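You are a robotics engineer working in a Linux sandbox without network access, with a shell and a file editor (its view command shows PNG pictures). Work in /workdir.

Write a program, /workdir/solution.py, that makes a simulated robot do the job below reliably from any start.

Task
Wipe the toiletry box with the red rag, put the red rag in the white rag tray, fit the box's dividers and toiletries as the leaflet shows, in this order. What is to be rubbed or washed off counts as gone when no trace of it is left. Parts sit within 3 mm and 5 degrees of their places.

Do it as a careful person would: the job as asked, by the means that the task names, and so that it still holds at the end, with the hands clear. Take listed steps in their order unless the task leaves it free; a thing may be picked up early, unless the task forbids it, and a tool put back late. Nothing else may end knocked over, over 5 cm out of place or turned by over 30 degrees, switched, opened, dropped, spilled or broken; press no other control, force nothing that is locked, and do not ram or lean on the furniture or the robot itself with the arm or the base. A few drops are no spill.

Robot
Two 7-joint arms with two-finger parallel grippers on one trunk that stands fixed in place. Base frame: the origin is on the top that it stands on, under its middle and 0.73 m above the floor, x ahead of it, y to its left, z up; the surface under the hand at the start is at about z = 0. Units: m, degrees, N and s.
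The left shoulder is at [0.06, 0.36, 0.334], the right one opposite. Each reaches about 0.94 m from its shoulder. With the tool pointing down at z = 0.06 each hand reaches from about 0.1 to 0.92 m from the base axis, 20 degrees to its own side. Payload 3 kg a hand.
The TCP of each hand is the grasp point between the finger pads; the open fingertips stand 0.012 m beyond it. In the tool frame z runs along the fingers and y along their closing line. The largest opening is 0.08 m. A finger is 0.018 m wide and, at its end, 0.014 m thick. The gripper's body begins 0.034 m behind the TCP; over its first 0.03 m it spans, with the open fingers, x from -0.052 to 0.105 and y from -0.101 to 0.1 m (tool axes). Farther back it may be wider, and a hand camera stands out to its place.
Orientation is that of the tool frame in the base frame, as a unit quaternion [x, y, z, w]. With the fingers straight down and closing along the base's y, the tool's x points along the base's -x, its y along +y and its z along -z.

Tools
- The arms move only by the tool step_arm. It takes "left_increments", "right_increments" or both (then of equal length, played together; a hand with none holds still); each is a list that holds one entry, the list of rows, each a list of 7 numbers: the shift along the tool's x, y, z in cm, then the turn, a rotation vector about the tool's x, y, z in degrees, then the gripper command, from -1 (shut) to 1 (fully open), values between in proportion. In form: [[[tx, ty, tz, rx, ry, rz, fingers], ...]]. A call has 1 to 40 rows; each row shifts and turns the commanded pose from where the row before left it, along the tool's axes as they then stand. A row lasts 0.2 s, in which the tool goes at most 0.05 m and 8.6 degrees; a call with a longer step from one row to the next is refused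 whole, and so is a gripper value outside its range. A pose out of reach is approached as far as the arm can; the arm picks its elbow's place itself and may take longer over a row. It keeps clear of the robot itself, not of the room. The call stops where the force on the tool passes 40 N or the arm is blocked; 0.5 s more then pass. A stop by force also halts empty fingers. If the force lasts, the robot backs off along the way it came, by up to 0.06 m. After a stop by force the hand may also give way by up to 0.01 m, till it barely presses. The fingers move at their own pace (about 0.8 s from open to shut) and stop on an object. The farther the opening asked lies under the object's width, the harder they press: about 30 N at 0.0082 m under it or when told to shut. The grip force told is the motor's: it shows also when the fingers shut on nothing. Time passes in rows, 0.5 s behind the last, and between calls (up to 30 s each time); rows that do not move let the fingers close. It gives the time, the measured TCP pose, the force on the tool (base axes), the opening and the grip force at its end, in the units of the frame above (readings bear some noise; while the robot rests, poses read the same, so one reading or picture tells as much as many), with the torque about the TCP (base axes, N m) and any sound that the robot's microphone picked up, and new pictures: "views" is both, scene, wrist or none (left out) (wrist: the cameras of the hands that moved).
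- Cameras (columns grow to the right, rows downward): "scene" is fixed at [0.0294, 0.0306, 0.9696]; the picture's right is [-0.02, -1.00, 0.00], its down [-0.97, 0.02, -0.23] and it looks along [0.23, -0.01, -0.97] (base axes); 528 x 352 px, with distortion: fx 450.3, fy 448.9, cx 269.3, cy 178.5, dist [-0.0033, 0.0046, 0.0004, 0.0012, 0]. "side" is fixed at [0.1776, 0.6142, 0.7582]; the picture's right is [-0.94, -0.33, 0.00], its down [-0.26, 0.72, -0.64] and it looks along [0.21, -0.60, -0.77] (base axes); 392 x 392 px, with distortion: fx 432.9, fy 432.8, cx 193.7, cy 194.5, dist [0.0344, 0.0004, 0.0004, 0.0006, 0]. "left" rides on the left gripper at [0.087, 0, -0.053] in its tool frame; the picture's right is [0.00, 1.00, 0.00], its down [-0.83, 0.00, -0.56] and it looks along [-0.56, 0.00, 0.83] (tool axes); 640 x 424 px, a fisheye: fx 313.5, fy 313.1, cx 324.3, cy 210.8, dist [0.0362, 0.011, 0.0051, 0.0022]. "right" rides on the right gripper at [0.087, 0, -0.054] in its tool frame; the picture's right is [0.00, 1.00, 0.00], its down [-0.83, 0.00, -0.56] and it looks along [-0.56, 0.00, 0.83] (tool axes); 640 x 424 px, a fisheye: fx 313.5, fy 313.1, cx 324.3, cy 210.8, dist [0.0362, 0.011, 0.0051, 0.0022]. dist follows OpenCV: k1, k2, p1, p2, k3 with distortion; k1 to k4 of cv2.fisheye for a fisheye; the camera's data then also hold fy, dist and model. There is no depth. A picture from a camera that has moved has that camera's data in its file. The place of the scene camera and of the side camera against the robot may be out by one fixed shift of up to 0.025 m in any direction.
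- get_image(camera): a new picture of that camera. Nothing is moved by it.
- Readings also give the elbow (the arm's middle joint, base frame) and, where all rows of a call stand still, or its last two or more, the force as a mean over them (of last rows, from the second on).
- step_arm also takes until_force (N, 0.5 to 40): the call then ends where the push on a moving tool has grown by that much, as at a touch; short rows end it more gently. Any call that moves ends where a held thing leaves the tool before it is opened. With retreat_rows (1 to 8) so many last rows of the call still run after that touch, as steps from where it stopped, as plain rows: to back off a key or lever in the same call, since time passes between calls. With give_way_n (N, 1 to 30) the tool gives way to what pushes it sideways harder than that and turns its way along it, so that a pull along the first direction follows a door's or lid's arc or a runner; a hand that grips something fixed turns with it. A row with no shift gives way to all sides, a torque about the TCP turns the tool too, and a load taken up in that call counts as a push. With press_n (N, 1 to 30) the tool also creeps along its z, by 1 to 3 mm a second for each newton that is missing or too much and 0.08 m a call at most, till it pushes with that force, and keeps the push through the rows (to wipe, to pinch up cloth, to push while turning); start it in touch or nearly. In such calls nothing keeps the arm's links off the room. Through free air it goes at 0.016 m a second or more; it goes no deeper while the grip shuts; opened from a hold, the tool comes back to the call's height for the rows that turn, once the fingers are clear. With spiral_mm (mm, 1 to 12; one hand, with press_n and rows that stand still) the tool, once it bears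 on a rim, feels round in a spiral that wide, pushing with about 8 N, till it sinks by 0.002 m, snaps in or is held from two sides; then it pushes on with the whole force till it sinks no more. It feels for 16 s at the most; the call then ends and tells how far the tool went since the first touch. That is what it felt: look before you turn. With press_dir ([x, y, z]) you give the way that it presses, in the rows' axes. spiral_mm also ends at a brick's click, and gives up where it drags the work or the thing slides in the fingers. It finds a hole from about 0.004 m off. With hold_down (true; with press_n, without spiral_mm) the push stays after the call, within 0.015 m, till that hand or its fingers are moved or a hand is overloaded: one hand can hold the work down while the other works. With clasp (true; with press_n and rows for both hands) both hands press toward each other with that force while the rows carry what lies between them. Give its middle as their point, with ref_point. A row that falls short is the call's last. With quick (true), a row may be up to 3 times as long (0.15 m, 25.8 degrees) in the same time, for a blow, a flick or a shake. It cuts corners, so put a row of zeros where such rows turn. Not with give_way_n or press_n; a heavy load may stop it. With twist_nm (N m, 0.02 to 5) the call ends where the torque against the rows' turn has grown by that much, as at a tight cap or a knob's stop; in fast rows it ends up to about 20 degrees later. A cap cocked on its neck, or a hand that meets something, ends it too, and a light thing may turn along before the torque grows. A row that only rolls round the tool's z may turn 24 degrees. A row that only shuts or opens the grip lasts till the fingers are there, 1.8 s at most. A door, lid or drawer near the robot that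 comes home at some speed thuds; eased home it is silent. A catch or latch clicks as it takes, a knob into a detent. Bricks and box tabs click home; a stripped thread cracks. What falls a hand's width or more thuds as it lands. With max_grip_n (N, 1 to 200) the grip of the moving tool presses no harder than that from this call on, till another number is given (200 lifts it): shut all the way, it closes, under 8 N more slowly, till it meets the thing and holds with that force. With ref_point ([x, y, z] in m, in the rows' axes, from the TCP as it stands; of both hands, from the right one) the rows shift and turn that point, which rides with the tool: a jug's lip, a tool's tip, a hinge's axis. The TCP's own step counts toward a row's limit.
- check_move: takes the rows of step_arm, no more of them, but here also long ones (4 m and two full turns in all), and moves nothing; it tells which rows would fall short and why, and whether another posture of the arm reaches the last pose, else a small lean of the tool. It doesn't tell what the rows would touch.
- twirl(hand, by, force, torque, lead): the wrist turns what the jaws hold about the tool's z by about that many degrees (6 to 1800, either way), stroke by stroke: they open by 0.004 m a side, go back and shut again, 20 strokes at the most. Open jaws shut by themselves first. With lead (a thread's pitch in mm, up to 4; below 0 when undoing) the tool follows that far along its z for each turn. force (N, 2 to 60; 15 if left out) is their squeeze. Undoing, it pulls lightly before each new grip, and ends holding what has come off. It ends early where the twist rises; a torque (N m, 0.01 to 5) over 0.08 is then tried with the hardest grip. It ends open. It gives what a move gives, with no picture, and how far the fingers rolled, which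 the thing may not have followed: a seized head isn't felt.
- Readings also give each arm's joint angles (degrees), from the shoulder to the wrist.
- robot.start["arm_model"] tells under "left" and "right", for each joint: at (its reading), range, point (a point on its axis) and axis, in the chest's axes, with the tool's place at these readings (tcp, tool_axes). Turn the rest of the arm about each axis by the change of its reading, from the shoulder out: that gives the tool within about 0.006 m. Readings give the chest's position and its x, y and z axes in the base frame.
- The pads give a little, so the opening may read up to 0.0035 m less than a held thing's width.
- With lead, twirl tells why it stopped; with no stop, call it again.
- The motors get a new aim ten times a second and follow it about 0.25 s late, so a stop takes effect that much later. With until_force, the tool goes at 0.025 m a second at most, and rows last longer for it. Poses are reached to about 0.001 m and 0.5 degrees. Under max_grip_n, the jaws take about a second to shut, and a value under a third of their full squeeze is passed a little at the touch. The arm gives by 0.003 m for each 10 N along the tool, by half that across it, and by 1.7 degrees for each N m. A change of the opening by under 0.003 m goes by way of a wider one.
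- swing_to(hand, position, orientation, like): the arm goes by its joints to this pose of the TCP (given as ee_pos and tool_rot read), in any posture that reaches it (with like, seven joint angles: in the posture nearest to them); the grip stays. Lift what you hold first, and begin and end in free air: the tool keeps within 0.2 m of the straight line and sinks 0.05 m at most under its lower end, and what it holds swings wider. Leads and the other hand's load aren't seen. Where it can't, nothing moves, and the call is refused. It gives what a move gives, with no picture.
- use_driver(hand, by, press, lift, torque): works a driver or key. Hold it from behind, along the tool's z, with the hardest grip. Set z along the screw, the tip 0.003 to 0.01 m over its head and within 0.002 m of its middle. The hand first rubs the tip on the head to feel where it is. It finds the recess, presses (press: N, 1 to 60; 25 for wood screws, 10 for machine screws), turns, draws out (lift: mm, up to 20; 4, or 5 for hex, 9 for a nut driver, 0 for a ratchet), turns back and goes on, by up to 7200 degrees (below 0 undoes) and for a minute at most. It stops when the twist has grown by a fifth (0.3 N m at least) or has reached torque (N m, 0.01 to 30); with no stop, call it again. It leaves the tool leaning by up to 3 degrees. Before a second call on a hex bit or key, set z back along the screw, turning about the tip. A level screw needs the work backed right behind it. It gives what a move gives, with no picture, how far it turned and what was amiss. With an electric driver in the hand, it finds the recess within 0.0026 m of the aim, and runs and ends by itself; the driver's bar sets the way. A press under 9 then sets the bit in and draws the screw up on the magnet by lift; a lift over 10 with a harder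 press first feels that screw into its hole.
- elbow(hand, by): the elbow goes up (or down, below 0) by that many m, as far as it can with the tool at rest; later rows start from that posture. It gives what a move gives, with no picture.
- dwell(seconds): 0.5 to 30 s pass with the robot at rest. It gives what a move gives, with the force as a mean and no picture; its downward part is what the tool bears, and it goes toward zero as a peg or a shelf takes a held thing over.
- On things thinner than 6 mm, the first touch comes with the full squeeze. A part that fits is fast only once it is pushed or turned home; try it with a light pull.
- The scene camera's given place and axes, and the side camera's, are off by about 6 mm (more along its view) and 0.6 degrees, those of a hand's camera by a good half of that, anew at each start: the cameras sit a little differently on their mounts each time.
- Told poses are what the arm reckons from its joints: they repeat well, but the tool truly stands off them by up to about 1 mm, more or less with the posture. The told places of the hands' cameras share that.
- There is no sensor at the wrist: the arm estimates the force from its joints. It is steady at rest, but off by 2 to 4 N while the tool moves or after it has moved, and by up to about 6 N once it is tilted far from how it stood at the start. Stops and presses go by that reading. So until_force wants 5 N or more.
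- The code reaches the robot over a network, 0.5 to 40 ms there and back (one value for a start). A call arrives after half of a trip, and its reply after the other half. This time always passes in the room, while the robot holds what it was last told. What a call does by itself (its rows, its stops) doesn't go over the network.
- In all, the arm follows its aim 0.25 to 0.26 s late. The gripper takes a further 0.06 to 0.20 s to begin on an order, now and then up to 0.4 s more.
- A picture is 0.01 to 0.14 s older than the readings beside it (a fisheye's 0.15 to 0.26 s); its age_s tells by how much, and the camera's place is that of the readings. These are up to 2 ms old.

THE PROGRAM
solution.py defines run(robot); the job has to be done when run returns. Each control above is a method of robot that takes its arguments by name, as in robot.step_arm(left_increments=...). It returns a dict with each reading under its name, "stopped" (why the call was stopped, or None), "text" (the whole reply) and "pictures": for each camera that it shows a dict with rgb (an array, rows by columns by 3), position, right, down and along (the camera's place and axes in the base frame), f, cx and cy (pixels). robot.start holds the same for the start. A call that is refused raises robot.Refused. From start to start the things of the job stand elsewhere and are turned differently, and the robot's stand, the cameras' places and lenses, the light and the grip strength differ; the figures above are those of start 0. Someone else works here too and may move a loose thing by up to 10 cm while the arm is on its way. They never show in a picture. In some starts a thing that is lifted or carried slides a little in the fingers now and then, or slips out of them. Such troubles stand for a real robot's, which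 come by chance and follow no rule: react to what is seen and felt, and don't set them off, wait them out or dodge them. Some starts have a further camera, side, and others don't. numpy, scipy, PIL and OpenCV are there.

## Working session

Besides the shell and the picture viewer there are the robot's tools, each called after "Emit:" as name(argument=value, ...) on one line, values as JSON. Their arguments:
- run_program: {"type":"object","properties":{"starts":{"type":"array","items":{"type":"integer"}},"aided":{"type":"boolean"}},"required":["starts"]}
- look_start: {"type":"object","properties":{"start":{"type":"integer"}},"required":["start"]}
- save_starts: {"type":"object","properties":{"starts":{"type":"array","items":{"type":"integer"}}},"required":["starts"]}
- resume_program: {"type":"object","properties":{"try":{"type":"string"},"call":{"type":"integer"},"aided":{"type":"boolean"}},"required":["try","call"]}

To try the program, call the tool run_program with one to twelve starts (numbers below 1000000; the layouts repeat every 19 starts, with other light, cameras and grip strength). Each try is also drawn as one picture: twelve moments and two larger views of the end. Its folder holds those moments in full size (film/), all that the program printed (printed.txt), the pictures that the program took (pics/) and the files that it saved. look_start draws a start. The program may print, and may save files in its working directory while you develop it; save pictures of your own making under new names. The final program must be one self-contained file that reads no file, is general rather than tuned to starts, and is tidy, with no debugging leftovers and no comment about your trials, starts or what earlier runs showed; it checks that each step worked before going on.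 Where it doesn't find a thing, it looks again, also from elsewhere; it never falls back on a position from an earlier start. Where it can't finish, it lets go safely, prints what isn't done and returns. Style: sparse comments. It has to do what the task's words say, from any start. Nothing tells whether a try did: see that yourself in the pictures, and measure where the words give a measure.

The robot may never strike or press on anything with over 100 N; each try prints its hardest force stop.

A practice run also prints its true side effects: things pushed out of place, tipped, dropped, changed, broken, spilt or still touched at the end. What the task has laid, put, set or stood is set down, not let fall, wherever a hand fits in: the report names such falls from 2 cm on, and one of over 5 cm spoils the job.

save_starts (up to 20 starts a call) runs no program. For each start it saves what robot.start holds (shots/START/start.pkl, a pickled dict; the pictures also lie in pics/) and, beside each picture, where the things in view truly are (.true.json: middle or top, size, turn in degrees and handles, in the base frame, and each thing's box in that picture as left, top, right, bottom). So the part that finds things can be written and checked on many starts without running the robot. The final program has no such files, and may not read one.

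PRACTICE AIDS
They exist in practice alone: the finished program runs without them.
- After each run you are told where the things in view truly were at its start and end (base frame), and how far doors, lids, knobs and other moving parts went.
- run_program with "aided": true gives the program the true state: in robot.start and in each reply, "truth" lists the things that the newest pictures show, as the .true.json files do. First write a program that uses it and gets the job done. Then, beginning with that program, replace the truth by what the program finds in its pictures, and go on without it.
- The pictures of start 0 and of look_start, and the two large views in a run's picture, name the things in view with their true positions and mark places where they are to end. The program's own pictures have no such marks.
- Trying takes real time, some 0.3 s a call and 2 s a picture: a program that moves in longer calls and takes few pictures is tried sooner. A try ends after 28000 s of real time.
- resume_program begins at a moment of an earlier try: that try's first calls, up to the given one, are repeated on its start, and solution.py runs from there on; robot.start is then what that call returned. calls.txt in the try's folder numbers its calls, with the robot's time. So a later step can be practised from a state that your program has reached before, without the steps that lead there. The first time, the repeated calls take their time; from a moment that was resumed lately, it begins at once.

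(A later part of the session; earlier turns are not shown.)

```bash
cd /workdir; cat src/h_hands.py src/i_watch.py src/j_wipe.py
```

```text
class Trouble(Exception):
    """A step went wrong in a way that another try may mend."""


def camera_at(point, yaw, pitch):
    pose = pose_at(point, yaw, pitch)
    return shifted(pose, -axes(pose) @ CAMERA)


def at_height(pose, z):
    return shifted(pose, Z * (z - pose[..., 2:3]))


class Hands:
    """Moves the arms clear of the scene, and looks at it."""
    PARK = {'left': pose_at([0.38, 0.5, 0.36], 10, 15), 'right': pose_at([0.34, -0.58, 0.36], -25, 15)}

    def __init__(self, robot):
        self.robot, self.scene = robot, Scene()
        self.left, self.right = self.arms = Arm(robot, 'left'), Arm(robot, 'right')
        self.active = self.dropped = None

    def other(self, arm):
        return self.left if arm is self.right else self.right

    def holder(self):
        return next((arm for arm in self.arms if arm.load), None)

    def handiest(self, point):
        return min(self.arms, key=lambda arm: abs(np.linalg.norm(point[:2] - arm.shoulder[:2]) - 0.48)
                   + bool(arm.load))

    def snap(self, arm):
        shot = Shot(self.robot.get_image(camera=arm.side)['pictures'][arm.side], arm)
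        self.scene.clutter.carve(shot)
        return shot

    def rating(self, arm, poses, opening, skip=(), rise=0.09, least=0.003):
        """Above zero for poses that the arm can take and leave upward; more is better."""
        margin = np.minimum(arm.joints(poses)[1], arm.joints(shifted(poses, Z * rise))[1])
        margin[arm.was_refused(poses)] = -1
        gap = np.full(len(poses), -1.0)
        if (margin > 0).any():
            gap[margin > 0] = self.scene.clearance(poses[margin > 0], opening, skip)
        return np.where(gap > least, 4 * np.sqrt(1000 * gap.clip(0, 0.015)) + 2 * np.sqrt(margin.clip(0, 16)), -1000)

    def room(self, arm, poses):
        gap = self.scene.clearance(poses, max(arm.opening, arm.width), [arm.load])
        if arm.load is self.scene.rag:
            gap = np.minimum(gap, self.scene.gap(poses[:, None, :3] + Rag.HANGING).min(1))
        elif arm.load:
            points = (arm.load.world(arm.load.surface) - arm.position) @ arm.rotation
            gap = np.minimum(gap, self.scene.gap(carried(poses, points) - Z * arm.load.SAG, [arm.load]).min(1))
        return gap

    def route(self, arm, goal, beyond):
        start = arm.pose
        need = min(0.016, *self.room(arm, shifted(np.array([start, goal]), Z * 0.4)) - 0.001)
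        slack = min(0, *arm.joints([start, goal])[1]) - 1
        hub = np.array([0.36, 0.02 * arm.sign])
        for detour in (False, True):
            refusals = 0
            for height in np.arange(min(start[2], goal[2]), 0.44, 0.02):
                a, b = at_height(start, max(height, start[2])), at_height(goal, max(height, goal[2]))
                across = [a, np.r_[hub, a[2:]], np.r_[hub, b[2:]], b] if detour else [a, b]
                if self.room(arm, np.vstack([a, between(across, 0.02, 10)])).min() < need:
                    continue
                if arm.joints(between([start, *across, goal], 0.03, 15))[1].min() < slack:
                    continue
                if arm.can_follow([*across, goal, shifted(goal, Z * beyond)]):
                    return [*across, goal]
                refusals += 1
                if refusals == 3:
                    break

    def reaches(self, arm, goal, above=0.0):
        """Goes up, across and down to so far above the goal, if there is a way to the goal itself."""
        if self.active not in (arm, None):
            self.park(self.active)
        self.active = arm
        goal = arm.unwound(goal)
        way = self.route(arm, shifted(goal, Z * above), -above)
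        if way:
            self.run(arm, *way, step=0.025 if arm.load else 0.04, rest=1)
            if np.linalg.norm(arm.position - way[-1][:3]) < 0.01:
                return True
        arm.refused.append(goal)
        return False

    def go(self, arm, goal):
        if not self.reaches(arm, goal):
            raise Trouble('no clear way for the arm')

    def run(self, arm, *way, **options):
        """Moves with the load in mind, and tells whether a touch ended the move."""
        load = arm.load if isinstance(arm.load, Thing) else None
        if load:
            position, rotation = (load.position - arm.position) @ arm.rotation, arm.rotation.T @ load.rotation
        stopped = arm.move(*way, **options)
        if load:
            load.position, load.rotation = arm.position + arm.rotation @ position, arm.rotation @ rotation
        self.check_load(arm)
        if stopped and 'until_force' not in options and 'press_n' not in options:
            raise Trouble(stopped)
        return bool(stopped)

    def check_load(self, arm):
        if arm.load and arm.width < (0.001 if arm.load is self.scene.rag else 0.0025):
            self.dropped, arm.load = arm.load, None
            self.dropped.position = arm.position * [1, 1, 0]
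            raise Trouble(f'the {self.dropped.name} slipped out')

    def lower(self, arm, pose, force=10):
        """Goes down to the pose until something resists, and tells how far above it that was."""
        for _ in range(3):
            height = arm.position[2]
            if not self.run(arm, pose, until_force=force) or arm.position[2] > height - 0.003:
                break
            if arm.position[2] < pose[2] + 0.004:
                break
        return arm.position[2] - pose[2]

    def back_off(self):
        """Takes the working hand straight up, with its load if it has one."""
        arm = self.active
        if arm and arm.position[2] < 0.19:
            if not arm.load and arm.opening < arm.width - 0.001:
                arm.set_fingers(arm.width + 0.014)
            with suppress(Trouble):
                self.run(arm, at_height(arm.pose, 0.2), step=0.015)

    def park(self, arm):
        self.go(arm, self.PARK[arm.side])
        if abs(arm.read('joint angles')[2]) > 25 and not arm.load:
            arm.lift_elbow()
        self.active = None

    def look_at(self, arm, point, height, yaw=None):
        """A picture from above the point, with the hand turned to about that yaw, if the arm gets there."""
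        yaw = arm.angles[0] if yaw is None else yaw
        arm.opening = arm.opening if arm.load else 0.08
        poses, costs = [], []
        for pitch in (34, 22, 10):
            for turned in range(-180, 180, 15):
                for rise in (0, 0.05):
                    back = turn(yaw + turned) @ X * (height - point[2]) * np.tan(np.radians(34 - pitch)) * 0.6
                    poses.append(camera_at([*(point - back)[:2], height + rise], yaw + turned, pitch))
                    costs.append(0.12 * abs(turned) + 0.3 * (34 - pitch) + 60 * rise)
        poses = arm.unwound(poses)
        ratings = self.rating(arm, poses, 0.08, [arm.load], rise=0)
        ratings[self.room(arm, poses) < 0.02] = -1000
        for _ in range(6):
            ratings[arm.was_refused(poses)] = -1000
            k = np.argmax(ratings - costs)
            if ratings[k] > 0 and self.reaches(arm, poses[k]):
                return self.snap(arm)

    def view(self, arm, point, yaw=None):
        shot = self.look_at(arm, point, 0.3, yaw)
        if not shot and not self.other(arm).load:
            shot = self.look_at(self.other(arm), point, 0.3)
        return shot or self.look_at(arm, 0.75 * point + [0.08, 0, 0], 0.38) or self.snap(arm)



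class Watch(Hands):
    """Keeps the scene up to date."""

    def get_ready(self):
        for arm in self.arms:
            arm.move(at_height(arm.pose, 0.38))
        self.park(self.left)
        for attempt in range(4):
            shots = self.survey(attempt)
            for _, position, yaw in candidates(self.scene.box, shots, True, count=1):
                self.scene.box.put(position, yaw)
                if self.calibrate(shots):
                    return self.take_stock(shots)
        raise Failure('the toiletry box is not to be found')

    def survey(self, attempt=0):
        shots = []
        for arm, point in ((self.right, [0.36, -0.22, 0.45]), (self.right, [0.3, 0.02, 0.42]),
                           (self.left, [0.36, 0.36, 0.45])):
            away = [[0, 0, 0], [0.06, -0.08, -0.02], [0.03, 0.09, -0.02], [0.1, 0, 0]][attempt % 4]
            self.go(arm, camera_at(np.add(point, away), 0, CAMERA_PITCH))
            shots.append(self.snap(arm))
        return shots

    def calibrate(self, shots):
        box, views = self.scene.box, []
        for arm in self.arms:
            for side in (-1, 1):
                yaw = arm.azimuth(box.position) + 65 * side * arm.sign
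                views.append(self.look_at(arm, box.position, 0.27, yaw) or self.view(arm, box.position))
        agreement = calibrate(box, shots + views)
        shots += views
        self.scene.dust = np.mean([speckle(box, view) * view.sees(box.world(DUSTY_FLOOR)) for view in views], 0)
        return min(agreement[-4:]) > 0.55

    def take_stock(self, shots):
        scene = self.scene
        for thing in (scene.box, scene.tray, scene.rag, scene.long, *scene.shorts, *scene.toiletries):
            if not scene.locate(thing, shots):
                self.search(thing)

    def search(self, thing):
        scene, tried = self.scene, []
        may_fall = thing in scene.parts and thing.position is not None
        if may_fall and self.examine(thing, thing.position):
            return
        for attempt in range(4):
            shots = self.survey(attempt)
            if not may_fall and scene.locate(thing, shots):
                return
            for position, rotation in scene.guesses(thing, shots, X * 0.33, 0.45) if may_fall else []:
                middle = position + rotation @ thing.middle
                if len(tried) < 2 * (attempt + 1) and all(np.linalg.norm(middle - point) > 0.08 for point in tried):
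                    tried.append(middle)
                    if self.examine(thing, middle):
                        return
        raise Failure(f'the {thing.name} is not to be found')

    def examine(self, part, point, again=True):
        """Looks for a part near the point from three sides, be it standing or not. Minds what it may have hit."""
        scene, point = self.scene, point * [1, 1, 0]
        arm = self.handiest(point)
        yaw = arm.azimuth(point)
        shots = [self.view(arm, point + offset, yaw) for offset in ring(0.07, 3) @ turn(yaw + 180).T]
        scene.fitted.pop(part, None)
        part.position = None
        scene.locate(scene.box, shots, 0.15)
        for other in scene.solids(part, scene.box, scene.tray):
            if sum(scene.in_view(other, shot) for shot in shots) > 1 and np.linalg.norm(other.position - point) < 0.2:
                seated = other in scene.fitted and isinstance(other, Divider)
                if not seated and not scene.confirm(other, shots, 0.5, 0.003):
                    scene.fitted.pop(other, None)
                    scene.locate_fallen(other, shots, other.position)
        part.put(point)
        if not scene.locate_fallen(part, shots, point):
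            return False
        middle = part.world(part.middle)
        return not again or np.linalg.norm((middle - point)[:2]) < 0.11 or self.examine(part, middle, False)

    def find_dropped(self):
        if self.dropped in self.scene.parts:
            self.dropped.put(self.dropped.position, self.dropped.yaw)
            self.search(self.dropped)
        self.dropped = None

    def find(self, arm, thing, yaw=None):
        """Looks where the thing was last seen, and farther if need be. Minds its neighbours too.

        Gives the picture, if the thing was found in it.
        """
        scene = self.scene
        shots = [self.view(arm, thing.world(thing.middle) * [1, 1, 0] if thing in scene.parts else thing.position, yaw)]
        if not scene.locate(thing, shots, 0.15):
            return self.search(thing)
        for other in scene.solids(thing, scene.tray, *scene.fitted):
            if np.linalg.norm(other.position - thing.position) < 0.25 and scene.in_view(other, shots[0]):
                scene.locate(other, shots, 0.15)
        return shots[0]

    def look_around(self, thing):
        """Views from several sides show how far unknown things near it really reach."""
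        arm = self.handiest(thing.position)
        outward = Y * np.sign(thing.position[1])
        for offset in (0.05 * outward + 0.13 * X, 0.04 * outward, 0.05 * outward - 0.08 * X):
            self.look_at(arm, thing.position + offset, 0.33)


class Wiping:
    OPENING, PRESS, LEVEL = 0.064, 5.5, 0.023

    def __init__(self, watch, mover):
        self.watch, self.mover, self.scene = watch, mover, watch.scene

    def best(self, arm, poses, costs, opening, skip=(), rise=0.16):
        poses = arm.unwound(poses)
        ratings = self.watch.rating(arm, poses, opening, [self.scene.rag, *skip], rise) - costs
        return poses[ratings.argmax()], ratings.max()

    def pinch_pose(self, arm):
        rag = self.scene.rag
        merits = rag.depth - 0.6 * np.linalg.norm(rag.cells - rag.position, axis=1)
        for _ in range(8):
            point = rag.cells[merits.argmax()]
            poses = np.array([pose_at(point + Z * 0.023, yaw, pitch)
                              for yaw in range(0, 360, 15) for pitch in (0, 12, 22, 32)])
            pose, rating = self.best(arm, poses, 0.15 * abs(poses[:, 4] - 12), self.OPENING)
            if rating > -500:
                break
            merits[np.linalg.norm(rag.cells - point, axis=1) < 0.013] = -1
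        return pose, rating - 200 * np.linalg.norm(point - rag.position)

    def laying_pose(self, arm):
        tray = self.scene.tray
        poses = np.array([pose_at(tray.position + Z * 0.032, tray.yaw + yaw, pitch, roll) for yaw in range(0, 360, 15)
                          for pitch in (0, 15, 30) for roll in (0, -20, 20)])
        costs = 0.1 * poses[:, 4] + 0.15 * abs(poses[:, 5]) + 0.1 * abs(wrap(poses[:, 3] - tray.yaw, 180))
        return self.best(arm, poses, costs, 0.04)

    def strokes(self, arm, skip=()):
        """The rating and the poses of a round: twice to both ends of each lane, as far as there is room."""
        box, best = self.scene.box, (-1000, None)
        # How far out, and how much the outer end of the palm is raised.
        ends = (0.062, 0), (0.056, 0), (0.06, 10), (0.06, 20), (0.05, 0), (0.05, 20), (0.043, 0), (0.043, 20)
        for side, pitch, lanes in ((1, 10, (0, -0.02, 0.02)), (-1, 0, (0, -0.02, 0.012))):
            def pose(x, y, roll=0):
                lift = 0.014 * abs(np.sin(np.radians(roll)))
                return pose_at(box.world([x, y, self.LEVEL + lift]), box.yaw - 90 * side, pitch, roll * side)

            rating = self.watch.rating(arm, arm.unwound([pose(0, 0)]), 0.004, [box, *skip], 0.14)[0]
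            way = []
            for y in lanes:
                way.append(pose(0, y))
                for sign in (1, -1):
                    poses = arm.unwound([pose(sign * x, y, sign * roll) for x, roll in ends])
                    free = self.watch.rating(arm, poses, 0.004, [box, *skip], 0, 0.0025) > 0
                    rating -= free.argmax() if free.any() else 1000
                    x, roll = sign * np.array(ends[free.argmax()])
                    way += [pose(x, y, roll), pose(0.55 * x, y, 0.55 * roll), pose(x, y, roll), pose(0, y)]
            if rating > best[0]:
                best = rating, arm.unwound(way + way[:1])
        return best

    def choose_arm(self):
        def rating(arm, skip=()):
            return min(self.pinch_pose(arm)[1], self.laying_pose(arm)[1]) + self.strokes(arm, skip)[0]

        self.mover.clear_way(lambda skip: max(rating(arm, skip) for arm in self.watch.arms) > -500, self.scene.box)
        return max(self.watch.arms, key=lambda arm: rating(arm) + 2 * arm.sign)

    def take_rag(self, arm):
        watch, rag = self.watch, self.scene.rag
        watch.find(arm, rag, self.pinch_pose(arm)[0][3])
        pose, rating = self.pinch_pose(arm)
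        if rating < -500:
            raise Trouble('the rag is out of reach')
        arm.opening = self.OPENING
        watch.go(arm, at_height(pose, 0.045))
        watch.run(arm, at_height(arm.pose, 0.004), until_force=6)
        arm.opening = 0.0
        arm.rest(7, press_n=4, press_dir=arm.downward)
        watch.run(arm, at_height(arm.pose, 0.17), step=0.02, rest=1)
        if arm.width < 0.0012:
            raise Trouble('the fingers did not get the rag')
        arm.load = rag

    def rub(self, arm):
        watch = self.watch
        rating, way = self.strokes(arm)
        if rating < -500:
            raise Trouble('no room for wiping')
        watch.go(arm, at_height(way[0], 0.16))
        if watch.lower(arm, at_height(arm.pose, 0.04)) > 0.004:
            raise Trouble('the hand met something above the floor of the box')
        watch.run(arm, at_height(arm.pose, 0.014), until_force=6)
        for part in np.array_split(way, 4):
            watch.run(arm, *shifted(part, Z * (arm.position[2] - self.LEVEL)), step=0.02, press_n=self.PRESS,
                      press_dir=arm.downward)
        watch.run(arm, at_height(arm.pose, 0.17), step=0.025)

    def dust_left(self, arm):
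        """The most dust in any part of the floor, as a share of what was there at first."""
        box = self.scene.box
        for turned in (90, -90, 0):
            shot = self.watch.find(arm, box, box.yaw + turned)
            if shot and shot.sees(box.world(DUSTY_FLOOR)).all():
                before, now = (v.reshape(4, 38, 2, 38) for v in (self.scene.dust, speckle(box, shot)))
                return ((before * now).sum((1, 3)) / (before * before).sum((1, 3))).max()
        raise Trouble('the floor of the box cannot be seen')

    def wipe(self):
        watch = self.watch
        arm = watch.holder() or self.choose_arm()
        if not arm.load:
            self.take_rag(arm)
            watch.find(watch.other(arm), self.scene.box)
        # A round after the last one that shows dust takes off what is too faint to see.
        was_clean = False
        for _ in range(7):
            if was_clean and self.strokes(arm)[0] < -500:
                return
            self.rub(arm)
            clean = self.dust_left(watch.other(arm)) < 0.2
            if clean and was_clean:
                return
            was_clean = clean
        raise Failure('dust is left in the box')

    def is_stowed(self, arm):
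        scene = self.scene
        shot = self.watch.find(arm, scene.tray, scene.tray.yaw + 90)
        if not (shot and scene.locate(scene.rag, [shot])):
            self.watch.search(scene.rag)
        return (abs(scene.tray.local(scene.rag.cells)[:, :2]) < [Tray.L, Tray.W]).all(1).mean() > 0.98

    def stow(self):
        watch, scene = self.watch, self.scene
        arm = watch.holder()
        if not arm:
            arm = max(watch.arms, key=lambda a: min(self.pinch_pose(a)[1], self.laying_pose(a)[1]))
            self.take_rag(arm)
        watch.find(watch.other(arm), scene.tray)
        pose, rating = self.laying_pose(arm)
        if rating < -500:
            raise Trouble('the rag tray is out of reach')
        watch.go(arm, at_height(pose, 0.14))
        watch.lower(arm, at_height(pose, 0.03))
        arm.load = None
        arm.set_fingers(0.04)
        watch.run(arm, at_height(arm.pose, 0.15), step=0.02)
        if not self.is_stowed(arm):
            raise Trouble('the rag is not wholly in its tray')
```

```bash
cd /workdir; cat src/k_move.py src/l_fit.py
```

```text
def pose_for(arm, position, rotation):
    """The pose that brings the arm's load to that place."""
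    return arm.unwound(moved(arm.pose, arm.load.place, (position, rotation)))


def own_pose(arm):
    """The hand's pose in the frame of its load."""
    return moved(arm.pose, arm.load.place, OWN_FRAME)


def holds_well(arm, grip):
    return -0.0045 < arm.width - grip.width < 0.002


Hold = namedtuple('Hold', 'arm grip pose')


class Mover:
    """Picks parts up and sets them down."""
    SPARE = 0.018

    def __init__(self, watch):
        self.watch, self.scene = watch, watch.scene
        self.hold = self.seat = None

    def rate(self, arm, part, grips, place, spare, skip, least=0.003):
        """The poses of the grips at a place, in all their turns, and the rating of each."""
        poses = arm.unwound(moved(part.turned(np.array([g.pose for g in grips])), OWN_FRAME, place))
        ratings = np.full(poses.shape[:2], -1000.0)
        widths = np.array([g.width for g in grips])
        for width in set(widths):
            chosen = (widths == width)[:, None] & (axes(poses)[..., 2, 2] < -0.28)
            if chosen.any():
                ratings[chosen] = self.watch.rating(arm, poses[chosen], width + spare, [part, *skip], least=least)
        return poses, ratings

    def plan(self, part, position, yaw, skip=()):
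        """The best hold for taking the part to that place, if there is any."""
        best, choice = -500, None
        for arm in self.watch.arms:
            takes, take = self.rate(arm, part, part.grips, part.place, self.SPARE, skip)
            leave = self.rate(arm, part, part.grips, (position + Z * part.drop, turn(yaw)), 0.012, skip, 0.001)[1]
            total = take + (leave.max(1) + [g.merit for g in part.grips])[:, None] + 2 * (arm is self.watch.active)
            i, j = np.unravel_index(total.argmax(), total.shape)
            if total[i, j] > best:
                best, choice = total[i, j], Hold(arm, part.grips[i], takes[i, j])
        return choice

    def blockers(self, feasible, thing):
        scene = self.scene
        loose = [t for t in (scene.toiletries if thing.upright else scene.parts[::-1])
                 if t not in scene.fitted and t is not thing and t.upright
                 and (thing.upright or np.linalg.norm(t.position - thing.position) < 0.25)]
        return next((skip for n in (1, 2, 3) for skip in combinations(loose, n) if feasible(skip)), ())

    def clear_way(self, feasible, thing):
        """Makes room for work at the thing: by a closer look, or by setting parts aside."""
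        result = feasible(())
        if not result:
            self.watch.look_around(thing)
        for _ in range(4):
            result = result or feasible(())
            if result:
                return result
            loose = thing in self.scene.toiletries and thing not in self.scene.fitted and thing.upright
            if not any(self.set_aside(other) for other in [*self.blockers(feasible, thing), *[thing] * loose]):
                break
        raise Trouble(f'no room for the hand at the {thing.name}')

    def free_spots(self, thing):
        scene = self.scene
        spots = Grid([0.16, -0.3], [0.48, 0.4], 0.02).points.reshape(-1, 3)
        room = np.minimum(scene.gap(spots + Z * 0.03, [thing]), distance(spots, scene.rag.prisms()))
        slack = distance(spots, [prism(scene.box.position, scene.box.yaw, Box.L + 0.04, Box.W + 0.01, 1)], 1) - 0.06
        for other in scene.solids(thing, scene.box, scene.tray, *scene.fitted):
            apart = 0.15 if isinstance(other, Divider) or not other.upright else 0.1
            slack = np.minimum(slack, np.linalg.norm(spots - other.world(other.middle) * [1, 1, 0], axis=1) - apart)
        for arm in self.watch.arms:
            slack = np.minimum(slack, np.linalg.norm(spots[:, :2] - arm.shoulder[:2], axis=1) - 0.3)
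        away = np.linalg.norm(spots - thing.position, axis=1)
        usable = (room > thing.width / 2 + 0.014) & (slack > -0.04) & (away > 0.04)
        return spots[usable][np.argsort((away - 10 * np.minimum(slack, 0.01))[usable])]

    def set_aside(self, thing):
        for spot in self.free_spots(thing)[:40:4]:
            if self.plan(thing, spot, thing.yaw):
                arm = self.pick(thing, lambda skip: self.plan(thing, spot, thing.yaw, skip))
                if isinstance(thing, Divider):
                    self.put_away(arm)
                else:
                    self.set_down(arm, pose_for(arm, *self.carry(arm, spot, thing.yaw, 0.04)))
                return True
        return False

    def pick(self, part, plan):
        """Takes up a part with a hold that the plan gives, after a last look from close by."""
        seen_by, upright = None, part.upright
        for _ in range(10):
            if part.upright != upright:
                raise Trouble(f'the {part.name} is not as it was')
            hold, before = self.clear_way(plan, part), part.place
            if seen_by is not hold.arm:
                self.watch.find(hold.arm, part, hold.pose[3])
                seen_by = hold.arm
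            elif self.hover(part, hold):
                if not upright or self.scene.confirm(part, [self.watch.snap(hold.arm)]):
                    self.grasp(part, hold._replace(pose=hold.arm.unwound(moved(hold.pose, before, part.place))))
                    self.watch.run(hold.arm, shifted(hold.arm.pose, Z * 0.025), step=0.008)
                    return hold.arm
                seen_by = None
        raise Trouble(f'the hand does not get to the {part.name}')

    def hover(self, part, hold):
        hold.arm.opening = hold.grip.width + self.SPARE
        return self.watch.reaches(hold.arm, hold.pose, max(part.top - hold.pose[2], 0) + 0.03)

    def grasp(self, part, hold):
        watch, (arm, grip, pose) = self.watch, hold
        watch.run(arm, shifted(pose, Z * 0.03), step=0.02)
        if watch.run(arm, pose, until_force=12):
            if not part.upright:
                arm.refused.append(pose)
            raise Trouble(f'the hand met something at the {part.name}')
        arm.settle(pose)
        arm.set_fingers(0)
        if not holds_well(arm, grip):
            raise Trouble(f'the fingers did not get the {part.name}')
        across = arm.rotation[:, 1]
        touched = part.world([0, 0, part.middle[2] if grip.width == part.height else part.local(arm.position)[2]])
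        if grip.width == part.width and part.upright and not part.is_round:
            part.put(part.position, part.yaw + wrap(heading(across) - 90 - part.yaw, part.symmetry))
        part.position = part.position - across * (across @ (touched - arm.position))
        arm.load, self.hold, part.in_holder, part.foot = part, hold, False, 0.0
        self.scene.fitted.pop(part, None)
        if isinstance(part, Divider) and part.upright:
            shot = watch.snap(arm)
            centre_camera(part, shot)
            self.seat = Seat(part, shot)

    def carry(self, arm, position, yaw, above):
        """Brings the load above its place, and gives the way that it is to be turned there."""
        part = arm.load
        rotations = [turn(yaw + k) for k in range(0, 360, part.symmetry)]
        poses = np.array([pose_for(arm, position + Z * part.drop, rotation) for rotation in rotations])
        ratings = self.watch.rating(arm, poses, arm.width + 0.014, [part], least=-0.002)
        ratings -= 0.02 * abs(poses[:, 3] - arm.angles[0])
        for k in np.argsort(-ratings)[:6]:
            if ratings[k] > -500 and self.watch.reaches(arm, poses[k], above):
                return position, rotations[k]
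        self.put_away(arm)
        raise Trouble(f'no way to carry the {part.name} with this hold')

    def set_down(self, arm, pose, doubt=0.0):
        """Lowers a toiletry until it stands, and lets it go."""
        watch, part = self.watch, arm.load
        level = (part.position + pose[:3] - arm.position)[2]
        if arm.position[2] > pose[2] + 0.008 and watch.lower(arm, shifted(pose, Z * 0.005), 8) > 0.03:
            raise Trouble(f'the {part.name} met something on its way down')
        if arm.position[2] < pose[2] + 0.0065:
            arm.settle(shifted(pose, Z * 0.004), 0.0005)
            watch.run(arm, shifted(pose, -Z * (0.003 + doubt)), step=0.002, until_force=6)
        part.put([*(part.position + pose[:3] - arm.position)[:2], level], part.yaw)
        self.let_go(arm)

    def let_go(self, arm):
        part, arm.load = arm.load, None
        arm.set_fingers(arm.width + 0.014)
        self.watch.run(arm, at_height(arm.pose, part.top + 0.03), step=0.02)

    def room_on_table(self, arm, attitude, *later):
        """Poses that rest the load on the table in that attitude and leave room for later grips, the best first."""
        scene, part = self.scene, arm.load
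        spots = Grid([0.14, -0.4], [0.55, 0.45], 0.02).points.reshape(-1, 3)
        fallen = [p for other in scene.solids(part) if not other.upright for p in other.prisms()]
        spots = spots[distance(spots, fallen, 0.2) > 0.13]
        body = part.surface @ attitude.T
        low, high = body.min(0), body.max(0)
        outline = shell([low[0] - 0.012, low[1], 0.005], [high[0] + 0.012, high[1], 0.005], 0.02)
        hands, poses, merits = np.array([own_pose(arm), *later]), [], []
        for rotation in turn(np.arange(0, 360, 15)):
            points = spots[:, None] + outline @ rotation.T
            room = np.minimum(scene.gap(points, [part], table=False), distance(points, scene.rag.prisms())).min(1)
            placed = moved(hands, OWN_FRAME, (-Z * low[2], rotation @ attitude))
            poses += [shifted(placed, spot) for spot in spots[room > 0.015]]
            merits += list((300 * room - 25 * np.linalg.norm(spots - part.position, axis=1))[room > 0.015])
        if not poses:
            return []
        poses = arm.unwound(poses)
        ratings = merits + np.min([self.watch.rating(arm, p, part.width + 0.02, [part], least=0.004)
                                   for p in poses.swapaxes(0, 1)], 0)
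        return poses[[k for k in np.argsort(-ratings)[:60:6] if ratings[k] > -500], 0]

    def over_table(self, arm, attitude=np.eye(3), *later):
        self.watch.back_off()
        for pose in self.room_on_table(arm, attitude, *later):
            if self.watch.reaches(arm, pose, 0.08):
                return pose
        raise Trouble(f'no room to put the {arm.load.name} down')

    def put_away(self, arm):
        """Stands the load on the table. A divider that hangs askew is levelled there in a loose grip."""
        watch, part, pose = self.watch, arm.load, self.over_table(arm)
        if not isinstance(part, Divider):
            return self.set_down(arm, pose, 0.004)
        spot = (part.position + pose[:3] - arm.position) * [1, 1, 0]
        watch.lower(arm, shifted(pose, Z * 0.004), 6)
        arm.move(at_height(pose, 0.022), step=0.003, until_force=14, max_grip_n=6)
        arm.rest(1, max_grip_n=200)
        part.put(spot, part.yaw)
        self.let_go(arm)


class Fitting:
    # From the leaflet: each part's place and turn in the box's frame.
    SLOTS = [([Box.SLOT_X, 0, Box.FLOOR], 90), ([-Box.SLOT_X, 0, Box.FLOOR], 90), ([0, 0, Box.FLOOR], 0)]
    CELLS = [([0, -0.033, Box.FLOOR], 0), ([0.0702, 0.033, Box.FLOOR], 0), ([-0.0702, 0.033, Box.FLOOR], 0)]

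    def __init__(self, watch, mover):
        self.watch, self.mover, self.scene = watch, mover, watch.scene
        self.places = dict(zip(self.scene.parts, self.SLOTS + self.CELLS))

    def target(self, part):
        position, yaw = self.places[part]
        return self.scene.box.world(position), self.scene.box.yaw + yaw

    def place(self, part):
        """The part's place, turned the way nearest to how the part stands."""
        box, (position, yaw) = self.scene.box, self.places[part]
        now = part.yaw - box.yaw
        return box.world(position), box.rotation @ turn(now + wrap(yaw - now, part.symmetry) * (not part.is_round))

    def sight(self, arm, error):
        """Measures the box from close by, and checks that a held divider has kept its seat."""
        part, shot = arm.load, self.watch.snap(arm)
        if isinstance(part, Divider) and not self.mover.seat.update(shot):
            self.mover.put_away(arm)
            raise Trouble(f'the {part.name} slid in the fingers')
        return self.scene.confirm(self.scene.box, [shot], 0.5, error)

    def bring(self, arm):
        """Takes the load to just above its place."""
        watch, part, box = self.watch, arm.load, self.scene.box
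        for _ in range(4):
            self.mover.carry(arm, *self.target(part), 0.15 - part.drop)
            if self.sight(arm, 0.006):
                aside = -0.003 * box.rotation[:, 1] * isinstance(part, Divider)
                if watch.lower(arm, shifted(pose_for(arm, *self.place(part)), Z * 0.085 + aside)) > 0.004:
                    raise Trouble(f'the {part.name} met something on its way down')
                if self.sight(arm, 0.0015):
                    return
            watch.find(arm, box)
        raise Trouble('the box is not where it was')

    def feel_in(self, arm, sweep):
        """Sweeps the lower end of the tilted divider into its slot, and then the other end.

        The sweeps go by position: a steady push on one end would turn the divider in the fingers.
        """
        watch, part = self.watch, arm.load
        position, rotation = self.place(part)
        # At the tall wall there is no room for a lower end, which leans outward.
        upper_end = self.scene.box.rotation[:, 1] if part.is_short else arm.position - part.position
        sign = -np.sign(rotation[:, 0] @ upper_end) or 1

        def pose(*millimetres):
            along, first_up, second_up, first_aside, second_aside = np.array([*millimetres, 0, 0][:5]) / 1000
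            slope = sign * np.array([first_aside - second_aside, second_up - first_up]) / (2 * part.reach)
            shift = [sign * along, (first_aside + second_aside) / 2, Box.RIM - Box.FLOOR + (first_up + second_up) / 2]
            return pose_for(arm, position + rotation @ shift, rotation @ Rotation.from_euler('zy', slope).as_matrix())

        def search(start, end, shares):
            wave = sweep * np.sin(np.arange(1, 37) * np.pi / 6) * np.minimum(1, np.arange(35, -1, -1) / 8)
            watch.run(arm, *[pose(*p, *np.multiply(shares, w)) for p, w in zip(np.linspace(start, end, 36), wave)])

        watch.run(arm, pose(2 * part.is_short, 6, 14), step=0.01)
        watch.run(arm, pose(-1.5, 3, 11), step=0.002)
        search([-1.5, 2, 10], [-1.5, -4.5, 4], [1, 0])
        along = -1 if part.is_short else 1.2
        if not part.is_short:
            search([-1.5, -4.5, 4], [along, -5.5, 3], [0.7, 0])
        search([along, -5.5, 2], [1.5 * along, -7, -5], [0, 1])
        watch.run(arm, pose(along, -11, -11), step=0.002, until_force=10)
        self.sight(arm, 0.0015)
        return pose(along, *[1000 * (part.drop - part.height)] * 2)

    def slide_down(self, arm, goal):
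        """Slides the divider down its slots, and rocks it where it sticks."""
        for _ in range(3):
            if self.watch.lower(arm, goal, 12) < 0.008:
                return True
            self.sight(arm, 0.0015)
            k = np.arange(1, 25)[:, None]
            waves = np.sin(k * [0.55, 1.15, 0, 0, 0.8, 0]) * np.minimum(1, (24 - k) / 4)
            self.watch.run(arm, *at_height(goal + waves * [0.0012, 0.0012, 0, 0, 1.2, 0], arm.position[2]),
                           press_n=7, press_dir=arm.downward)
        return False

    def push_home(self, arm, part):
        """Presses on the divider with the shut fingers, and tells how far it then stands above the rim."""
        flush = pose_at(self.target(part)[0] + Z * (part.height + tip_depth(arm.pose)), *arm.angles)
        arm.set_fingers(0)
        self.watch.run(arm, shifted(flush, Z * (0.012 + part.drop)), step=0.01)
        for force in (10, 20):
            self.watch.run(arm, shifted(flush, -Z * 0.008), step=0.002, until_force=force)
            proud = arm.position[2] - flush[2]
            if proud < 0.0015:
                break
        self.watch.run(arm, shifted(flush, Z * 0.035), step=0.02)
        return proud

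    def insert(self, arm):
        part = arm.load
        self.bring(arm)
        part.tries += 1
        if not self.slide_down(arm, self.feel_in(arm, min(1.5 + part.tries, 4.5))):
            self.mover.put_away(arm)
            raise Trouble(f'the {part.name} did not go into its slots')
        part.put(self.target(part)[0] + Z * part.drop, part.yaw)
        self.mover.let_go(arm)
        proud = self.push_home(arm, part)
        position, part.rotation = self.place(part)
        part.position = position + Z * max(proud, 0)
        if proud > 0.002:
            raise Trouble(f'the {part.name} is not home')
        self.note_fitted(part)

    def note_fitted(self, part):
        box = self.scene.box
        self.scene.fitted[part] = box.local(part.position), box.rotation.T @ part.rotation

    def error(self, part):
        """How far a part is off its place, as a share of what is allowed."""
        position, rotation = self.place(part)
        turned = abs(wrap(part.yaw - heading(rotation[:, 0])))
        return max(np.linalg.norm((part.position - position)[:2]) / 0.003, turned / 5)

    def inspect(self, arm, part):
        """Measures a toiletry against the box from two sides."""
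        scene, shots = self.scene, []
        for _ in range(2):
            shots.append(self.watch.view(arm, part.position, arm.angles[0] + 90 * len(shots) * arm.sign))
            if not scene.locate(scene.box, shots, 0.15):
                self.watch.search(scene.box)
                shots = []
        if not (shots and scene.locate(part, shots, 0.03)):
            self.watch.find(arm, part)
        if self.error(part) > 5 or not part.upright:
            scene.fitted.pop(part, None)
            raise Trouble(f'the {part.name} does not stand in its cell')
        self.note_fitted(part)

    def adjust(self, part, hold=None):
        """Shifts a toiletry by what it is off, where possible with the very hold that set it down."""
        watch, mover = self.watch, self.mover
        for tries in range(6):
            self.inspect(hold.arm if hold else watch.active or watch.left, part)
            if self.error(part) < 0.5 + 0.07 * tries:
                return
            if not hold or np.linalg.norm((hold.pose[:3] - part.position)[:2]) > 0.01:
                hold = mover.clear_way(lambda skip: mover.plan(part, *self.target(part), skip), part)
            position, rotation = self.place(part)
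            goal = hold.arm.unwound(moved(hold.pose, part.place, (np.r_[position[:2], part.position[2]], rotation)))
            if not (mover.hover(part, hold) and self.scene.confirm(part, [watch.snap(hold.arm)])):
                hold = None
                continue
            mover.grasp(part, hold)
            watch.run(hold.arm, shifted(hold.pose, Z * 0.004), shifted(goal, Z * 0.004), step=0.002)
            mover.set_down(hold.arm, goal)
            self.note_fitted(part)
            hold = hold._replace(pose=goal)
        raise Trouble(f'the {part.name} is not quite in its place')

    def fit(self, part):
        if part in self.scene.fitted:
            return self.adjust(part)
        arm = self.watch.holder()
        if arm and arm.load is not part:
            self.mover.put_away(arm)
        arm = self.watch.holder() or self.mover.pick(part, lambda skip: self.mover.plan(part, *self.target(part), skip))
        if isinstance(part, Divider):
            return self.insert(arm)
        self.bring(arm)
        pose = pose_for(arm, *self.place(part))
        self.mover.set_down(arm, pose)
        self.note_fitted(part)
        self.adjust(part, self.mover.hold._replace(pose=pose))
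```

```bash
cd /workdir; cat src/m_rescue.py src/n_run.py; cat exp_a.py exp_dbg.py; cat sub.py
```

```text
def can_rest(part, pose, up):
    """Whether a part that is held like this can be put on the table with that side of it up."""
    return axes(pose)[:, 2] @ up < -0.6 and (carried(pose, HAND_BODY) @ up).min() > (part.surface @ up).min() + 0.005


def held_side(pose):
    return unit(axes(pose)[:, 2] * [-1, -1, 0])


def regrips(part, pose):
    """How often a part that is held like this must be gripped anew before it can be stood on the table."""
    if can_rest(part, pose, Z):
        return 0
    if isinstance(part, Divider):
        return 1 if axes(pose)[2, 2] < 0.5 else 2
    return 1 if can_rest(part, pose, held_side(pose)) else np.inf


class Rescue:
    """Stands up fallen parts. Where one hold will not do, a divider changes hands and a toiletry is laid out anew."""

    def __init__(self, watch, mover):
        self.watch, self.mover, self.scene = watch, mover, watch.scene

    @staticmethod
    def partners(part, pose, width):
        """The grips by which the other hand can take over with gain, the best first."""
        for grip in sorted([*part.grips, *part.odd_grips], key=lambda g: 100 * regrips(part, g.pose) - g.merit):
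            if regrips(part, grip.pose) >= regrips(part, pose):
                break
            for other in part.turned(grip.pose[None])[0]:
                wide, other_wide = width + 0.02, grip.width + 0.02
                if (abs(axes(pose)[:, 2] @ axes(other)[:, 2] + 0.1) < 0.55
                        and hand_gap(pose, wide, other, other_wide) > 0.018
                        and hand_gap(other, other_wide, pose, wide) > 0.018):
                    yield grip._replace(pose=other)

    def plan(self, part, skip):
        grips, choices = part.fallen_grips(), []
        merits = np.array([g.merit - 14 * regrips(part, g.pose) for g in grips])
        for arm in self.watch.arms:
            poses, ratings = self.mover.rate(arm, part, grips, part.place, Mover.SPARE, skip, 0.001)
            ratings += merits[:, None] - 12 * abs(axes(poses)[..., 2, 1]) * part.is_round
            choices += [(row.max(), Hold(arm, grip, turns[row.argmax()]))
                        for grip, turns, row in zip(grips, poses, ratings) if row.max() > -500]
        for _, hold in sorted(choices, key=lambda choice: -choice[0])[:12]:
            passes = isinstance(part, Divider) and regrips(part, hold.grip.pose)
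            if not passes or any(self.partners(part, hold.grip.pose, hold.grip.width)):
                return hold

    def meetings(self, giver, grip):
        """Poses of the giver from which the other hand can take that grip, each hand leaning to its own side."""
        part, taker = giver.load, self.watch.other(giver)
        both = np.array([giver.pose, moved(grip.pose, OWN_FRAME, part.place)])
        backs = -axes(both)[:, :, 2]
        up, side = unit(backs[0] + backs[1]), unit(backs[0] - backs[1]) * giver.sign
        before = both[:, :3].mean(0), np.stack([np.cross(side, up), side, up], 1)
        pairs = np.array([moved(both, before, (np.array(point), turn(yaw) @ about(Y, lean)))
                          for point in product((0.32, 0.39, 0.46), (-0.04, 0.04, 0.12), (0.26, 0.31))
                          for yaw in (0, -25, 25) for lean in (0, -20, 20)])
        ratings = 0
        for arm, poses, width in ((giver, pairs[:, 0], giver.width), (taker, pairs[:, 1], grip.width)):
            ratings += np.minimum(*(self.watch.rating(arm, arm.unwound(p), width, [part], 0, 0.03)
                                    for p in (poses, backed(poses, 0.1))))
        return [pairs[k, 0] for k in np.argsort(-ratings)[:12:4] if ratings[k] > 0]

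    def take_over(self, giver, grip):
        watch, part, taker = self.watch, giver.load, self.watch.other(giver)
        pose = taker.unwound(moved(grip.pose, OWN_FRAME, part.place))
        taker.opening, watch.active = grip.width + 0.02, taker
        if not watch.reaches(taker, backed(pose, 0.1)):
            watch.active = giver
            return False
        if taker.can_follow([pose]) and not watch.run(taker, backed(pose, 0.03), pose, until_force=12):
            taker.settle(pose, 0.001)
            taker.set_fingers(0)
            if holds_well(taker, grip):
                giver.load, taker.load = None, part
        empty = giver if taker.load else taker
        empty.set_fingers(max(empty.width + 0.02 * (empty.opening < 0.001), empty.opening))
        watch.active = empty
        watch.run(empty, backed(empty.pose, 0.1), step=0.012)
        watch.park(empty)
        watch.active = watch.other(empty)
        return empty is giver

    def hand_over(self, giver):
        for grip in islice(self.partners(giver.load, own_pose(giver), giver.width), 0, 12, 2):
            for pose in self.meetings(giver, grip):
                if self.watch.reaches(giver, pose) and self.take_over(giver, grip):
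                    return
        raise Trouble(f'the other hand cannot take over the {giver.load.name}')

    def lay_out(self, arm):
        """Lays a toiletry on its side where a hand that leans toward its top can take it."""
        part, up = arm.load, held_side(own_pose(arm))
        leaning = pose_at(Z * part.holds[0][1], heading(-up), -48)
        pose = self.mover.over_table(arm, np.array([Z, np.cross(up, Z), up]), leaning)
        self.watch.lower(arm, shifted(pose, Z * 0.006), 8)
        self.watch.run(arm, shifted(pose, -Z * 0.005), step=0.002, until_force=6)
        part.position = part.position - Z * part.world(part.surface)[:, 2].min()
        self.mover.let_go(arm)

    def stand_up(self, part):
        for _ in range(5):
            arm = self.watch.holder() or self.mover.pick(part, partial(self.plan, part))
            if not regrips(part, own_pose(arm)):
                return self.mover.put_away(arm)
            if isinstance(part, Divider):
                self.hand_over(arm)
            else:
                self.lay_out(arm)
        raise Trouble(f'the {part.name} is not upright')

    def tidy(self):
        self.watch.find_dropped()
        for part in sorted(self.scene.parts, key=lambda p: not any(arm.load is p for arm in self.watch.arms)):
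            if part.position is not None and not part.upright:
                self.stand_up(part)


class Job:
    def __init__(self, robot):
        self.watch = Watch(robot)
        self.scene, self.mover = self.watch.scene, Mover(self.watch)
        self.wiping, self.fitting = Wiping(self.watch, self.mover), Fitting(self.watch, self.mover)
        self.rescue = Rescue(self.watch, self.mover)
        self.steps = [('look the table over', self.watch.get_ready), ('wipe the box', self.wiping.wipe),
                      ('put the rag in its tray', self.wiping.stow),
                      *((f'fit the {part.name}', partial(self.fitting.fit, part)) for part in self.scene.parts),
                      *((f'check the {part.name}', partial(self.fitting.fit, part)) for part in self.scene.toiletries[:2])]

    def attempt(self, step):
        for _ in range(6):
            try:
                self.rescue.tidy()
                return step()
            except Trouble as trouble:
                print(f'Trying again: {trouble}')
                self.watch.back_off()
        raise Failure('too many tries')

    def do(self):
        while self.steps:
            self.attempt(self.steps[0][1])
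            del self.steps[0]
            for arm in self.watch.arms:
                arm.refused.clear()

    def withdraw(self):
        self.watch.back_off()
        if self.watch.active:
            self.watch.park(self.watch.active)


def run(robot):
    job = Job(robot)
    try:
        job.do()
    except (Failure, robot.Refused) as reason:
        print(f'Stopped: {reason}. Not done:', '; '.join(name for name, _ in job.steps))
    job.withdraw()
# practice harness: no wiping; lets go of some parts during their first carry to exercise the recovery
_init=Job.__init__
def init(self,robot):
    _init(self,robot); global RND,DROP,SKIP
    RND=np.random.default_rng(int(robot.start['pictures']['scene']['rgb'].sum())%100000)
    P=self.scene.parts; DROP={P[RND.integers(3)],P[3+RND.integers(3)]}; SKIP=set()
    if RND.random()<0.6: DROP.add(P[RND.integers(6)])
    self.steps=[self.steps[0]]+self.steps[3:9]
Job.__init__=init
_hrun=Hands.run
def hrun(self,arm,*way,**o):
    import sys
    if arm.load in DROP and sys._getframe(1).f_code.co_name=='reaches' and sys._getframe(3).f_code.co_name=='bring':
        DROP.discard(arm.load)
        poses=between([arm.pose,*way],0.025,7.0); k=int(RND.integers(3,min(16,len(poses)-2)))
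        rows=arm.rows(poses[:k+2])
        for r in rows[k-1:]: r[6]=min(1,(arm.width+0.014)/0.04-1)
        arm.play(rows); arm.resync(); arm.angles=arm.unwound(arm.pose)[3:]; arm.set_fingers(0)
        builtins.print('LET GO',arm.load.name,'t%.0f'%arm.state['clock'],np.round(arm.position*1e3)); say('LETGO',arm.load.name)
        return self.check_load(arm)
    return _hrun(self,arm,*way,**o)
Hands.run=hrun
def tidy(self):
    self.watch.find_dropped()
    for part in sorted(self.scene.parts, key=lambda p: not any(arm.load is p for arm in self.watch.arms)):
        if part.position is not None and not part.upright and part not in SKIP:
            say('=== stand up',part.name); self.stand_up(part); builtins.print('stood up',part.name,'t%.0f'%max(a.state['clock'] for a in self.watch.arms))
Rescue.tidy=tidy
def do(self):
    while self.steps:
        name,step=self.steps.pop(0)
        try:
            if not any(p.name in name for p in SKIP): self.attempt(step)
        except Failure as e:
            builtins.print('GAVE UP',name,e); say('GAVE UP',name,e); self.watch.dropped=None
            SKIP.update(p for p in self.scene.parts if not p.upright)
            if self.watch.holder(): return
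            if any(isinstance(p,Divider) and p.is_short for p in SKIP): SKIP.add(self.scene.long)
        for arm in self.watch.arms: arm.refused.clear()
Job.do=do
def attempt(self, step):
    seen=[]
    for _ in range(6):
        try:
            self.rescue.tidy()
            return step()
        except Trouble as trouble:
            print(f'Trying again: {trouble}'[:110])
            self.watch.back_off(); seen.append(str(trouble))
            if seen.count(str(trouble))>=3 or ('no room' in str(trouble) and seen.count(str(trouble))>=2): break
    raise Failure('too many tries')
Job.attempt=attempt

import pickle, time, traceback, builtins
np.set_printoptions(suppress=True,linewidth=200,precision=2)
LOG=[]; TXT=[]
def say(*a):
    TXT.append(' '.join(str(x) for x in a))
def print(*a):
    say('PRINT',*a); builtins.print(*a)
def snap(self,arm):
    import sys
    r=self.robot.get_image(camera=arm.side); pic=r['pictures'][arm.side]
    f=sys._getframe(1); tag=f.f_code.co_name+'<'+f.f_back.f_code.co_name
    sc=self.scene
    LOG.append(dict(name=len(LOG),tag=tag,side=arm.side,pic=pic,truth=r.get('truth'),pose=arm.pose,pos=arm.position,rot=arm.rotation,width=arm.width,mount=arm.mount.copy(),clock=arm.state['clock'],
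        load=arm.load.name if arm.load else None,belief={t.name:(t.position.copy(),t.rotation.copy()) for t in sc.solids()}))
    say('t%.0f'%arm.state['clock'],'snap',len(LOG)-1,tag,arm.side,np.round(arm.pose[:3]*1e3,1),np.round(arm.pose[3:],1),'w%.1f'%(arm.width*1e3),
        'HELD '+arm.load.name+' '+cmp(arm.load) if isinstance(arm.load,Thing) else '')
    shot=Shot(pic,arm); self.scene.clutter.carve(shot); return shot
Hands.snap=snap
_play=Arm.play
def play(self,rows,**o):
    s=_play(self,rows,**o)
    snd=[l[:120] for l in self.state['text'].split('\n') if 'sound' in l or 'heard' in l or 'microph' in l]
    if s or o or snd: say('t%.0f'%self.state['clock'],'  play',self.side,len(rows),{k:v for k,v in o.items() if k!='press_dir'},np.round(self.position*1e3,1),'F',self.read('force'),'w%.1f'%(self.width*1e3),(s or '')[:90],*snd)
    return s
Arm.play=play
def can_follow(self,way):
    poses = between([self.pose, *way], 0.12, 30.0)
    try: reply = self.robot.check_move(**{f'{self.side}_increments': [self.rows(poses)]})
    except self.robot.Refused as e:
        say('   check refused',e); return False
    if f'{self.side} hand would fall short' in reply['text']:
        say('   check',self.side,self.pose.round(2),way[-1].round(2),reply['text'][:260]); return False
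    return True
Arm.can_follow=can_follow
def tr(name,near=None):
    c=[t for t in LOG[-1]['truth'] or [] if t['name'] in name and 'centre' in t]
    if near is not None: c.sort(key=lambda t:np.linalg.norm(np.array(t['centre'])-near))
    return c[0] if c else None
def cen(t): return t.world(Z*t.blocks[-1][1][2]/2 if not isinstance(t,Box) else Z*.04)
def cmp(t):
    o=tr(t.name,t.position)
    if o is None: return '-'
    return 'err %s yaw %.1f tilt %s/%.0f'%(np.round((cen(t)-o['centre'])*1e3,1),wrap(t.yaw-o['yaw'],t.symmetry if not t.is_round else 1e-9),o.get('tilt'),np.degrees(np.arccos(min(1,t.rotation[2,2]))))
def logged(cls,name,after=None):
    f=getattr(cls,name)
    def g(self,*a,**k):
        r=f(self,*a,**k); say('    ',name,*[getattr(x,'name','') for x in a],'->',r if isinstance(r,(bool,float,np.bool_,np.floating)) else '',after(self,*a) if after else ''); return r
    setattr(cls,name,g)
logged(Scene,'confirm',lambda s,t,*a:cmp(t)); logged(Scene,'locate',lambda s,t,*a:cmp(t) if isinstance(t,Thing) and t.position is not None and t is not s.tray else '')
logged(Wiping,'dust_left'); logged(Wiping,'is_stowed'); logged(Fitting,'push_home'); logged(Fitting,'slide_down'); logged(Mover,'put_away'); logged(Mover,'set_aside'); logged(Watch,'look_around')
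logged(Scene,'locate_fallen',lambda s,t,*a:cmp(t)+' at %s'%(t.world(t.middle)*1e3).round()); logged(Rescue,'take_over'); logged(Rescue,'lay_out'); logged(Watch,'examine')
_grasp=Mover.grasp
def grasp(self,part,hold):
    say('     grasp',part.name,hold.arm.side,(hold.pose[:3]*1e3).round(),hold.pose[3:].round(),'grip',(hold.grip.pose[:3]*1e3).round(),hold.grip.pose[3:].round(),'w',hold.grip.width)
    try: return _grasp(self,part,hold)
    finally: say('     width %.1f'%(hold.arm.width*1e3),'F',hold.arm.read('force'))
Mover.grasp=grasp
logged(Seat,'update',lambda s,shot:cmp(s.part)+' off %s'%((s.part.local(shot.tcp)-s.tcp)*1e3).round(1))
def off_place(self,arm,p):
    o=tr(p.name); b=tr('toiletry box'); pos=self.scene.box.local(p.position)-self.places[p][0]
    return 'seen off %s e%.2f'%((pos*1e3).round(1),self.error(p))+(' true off %s yaw %.1f'%(((np.array(o['centre'])-b['centre'])@turn(b['yaw'])-self.places[p][0])[:2]*1e3,wrap(o['yaw']-b['yaw'],90)) if o and b else '')
logged(Fitting,'inspect',off_place)
_fit=Fitting.fit
def fit_(self,part):
    say('=====',part.name); return _fit(self,part)
Fitting.fit=fit_
_run=run
def run(robot):
    try: _run(robot)
    except Exception as e:
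        say(traceback.format_exc()); builtins.print(repr(e))
    builtins.print('clock %.0f, %d pictures'%(max(e['clock'] for e in LOG),len(LOG)))
    pickle.dump(LOG,open('log.pkl','wb')); open('trace.txt','w').write('\n'.join(TXT)+'\n')
def sub(p,*pairs):
    s=open(p).read()
    for a,b in pairs:
        assert s.count(a)==1,(p,a,s.count(a))
        s=s.replace(a,b)
    open(p,'w').write(s)
def between(p,a,b,new):
    s=open(p).read(); i=s.index(a); j=s.index(b,i) if b else len(s); open(p,'w').write(s[:i]+new+s[j:])
```

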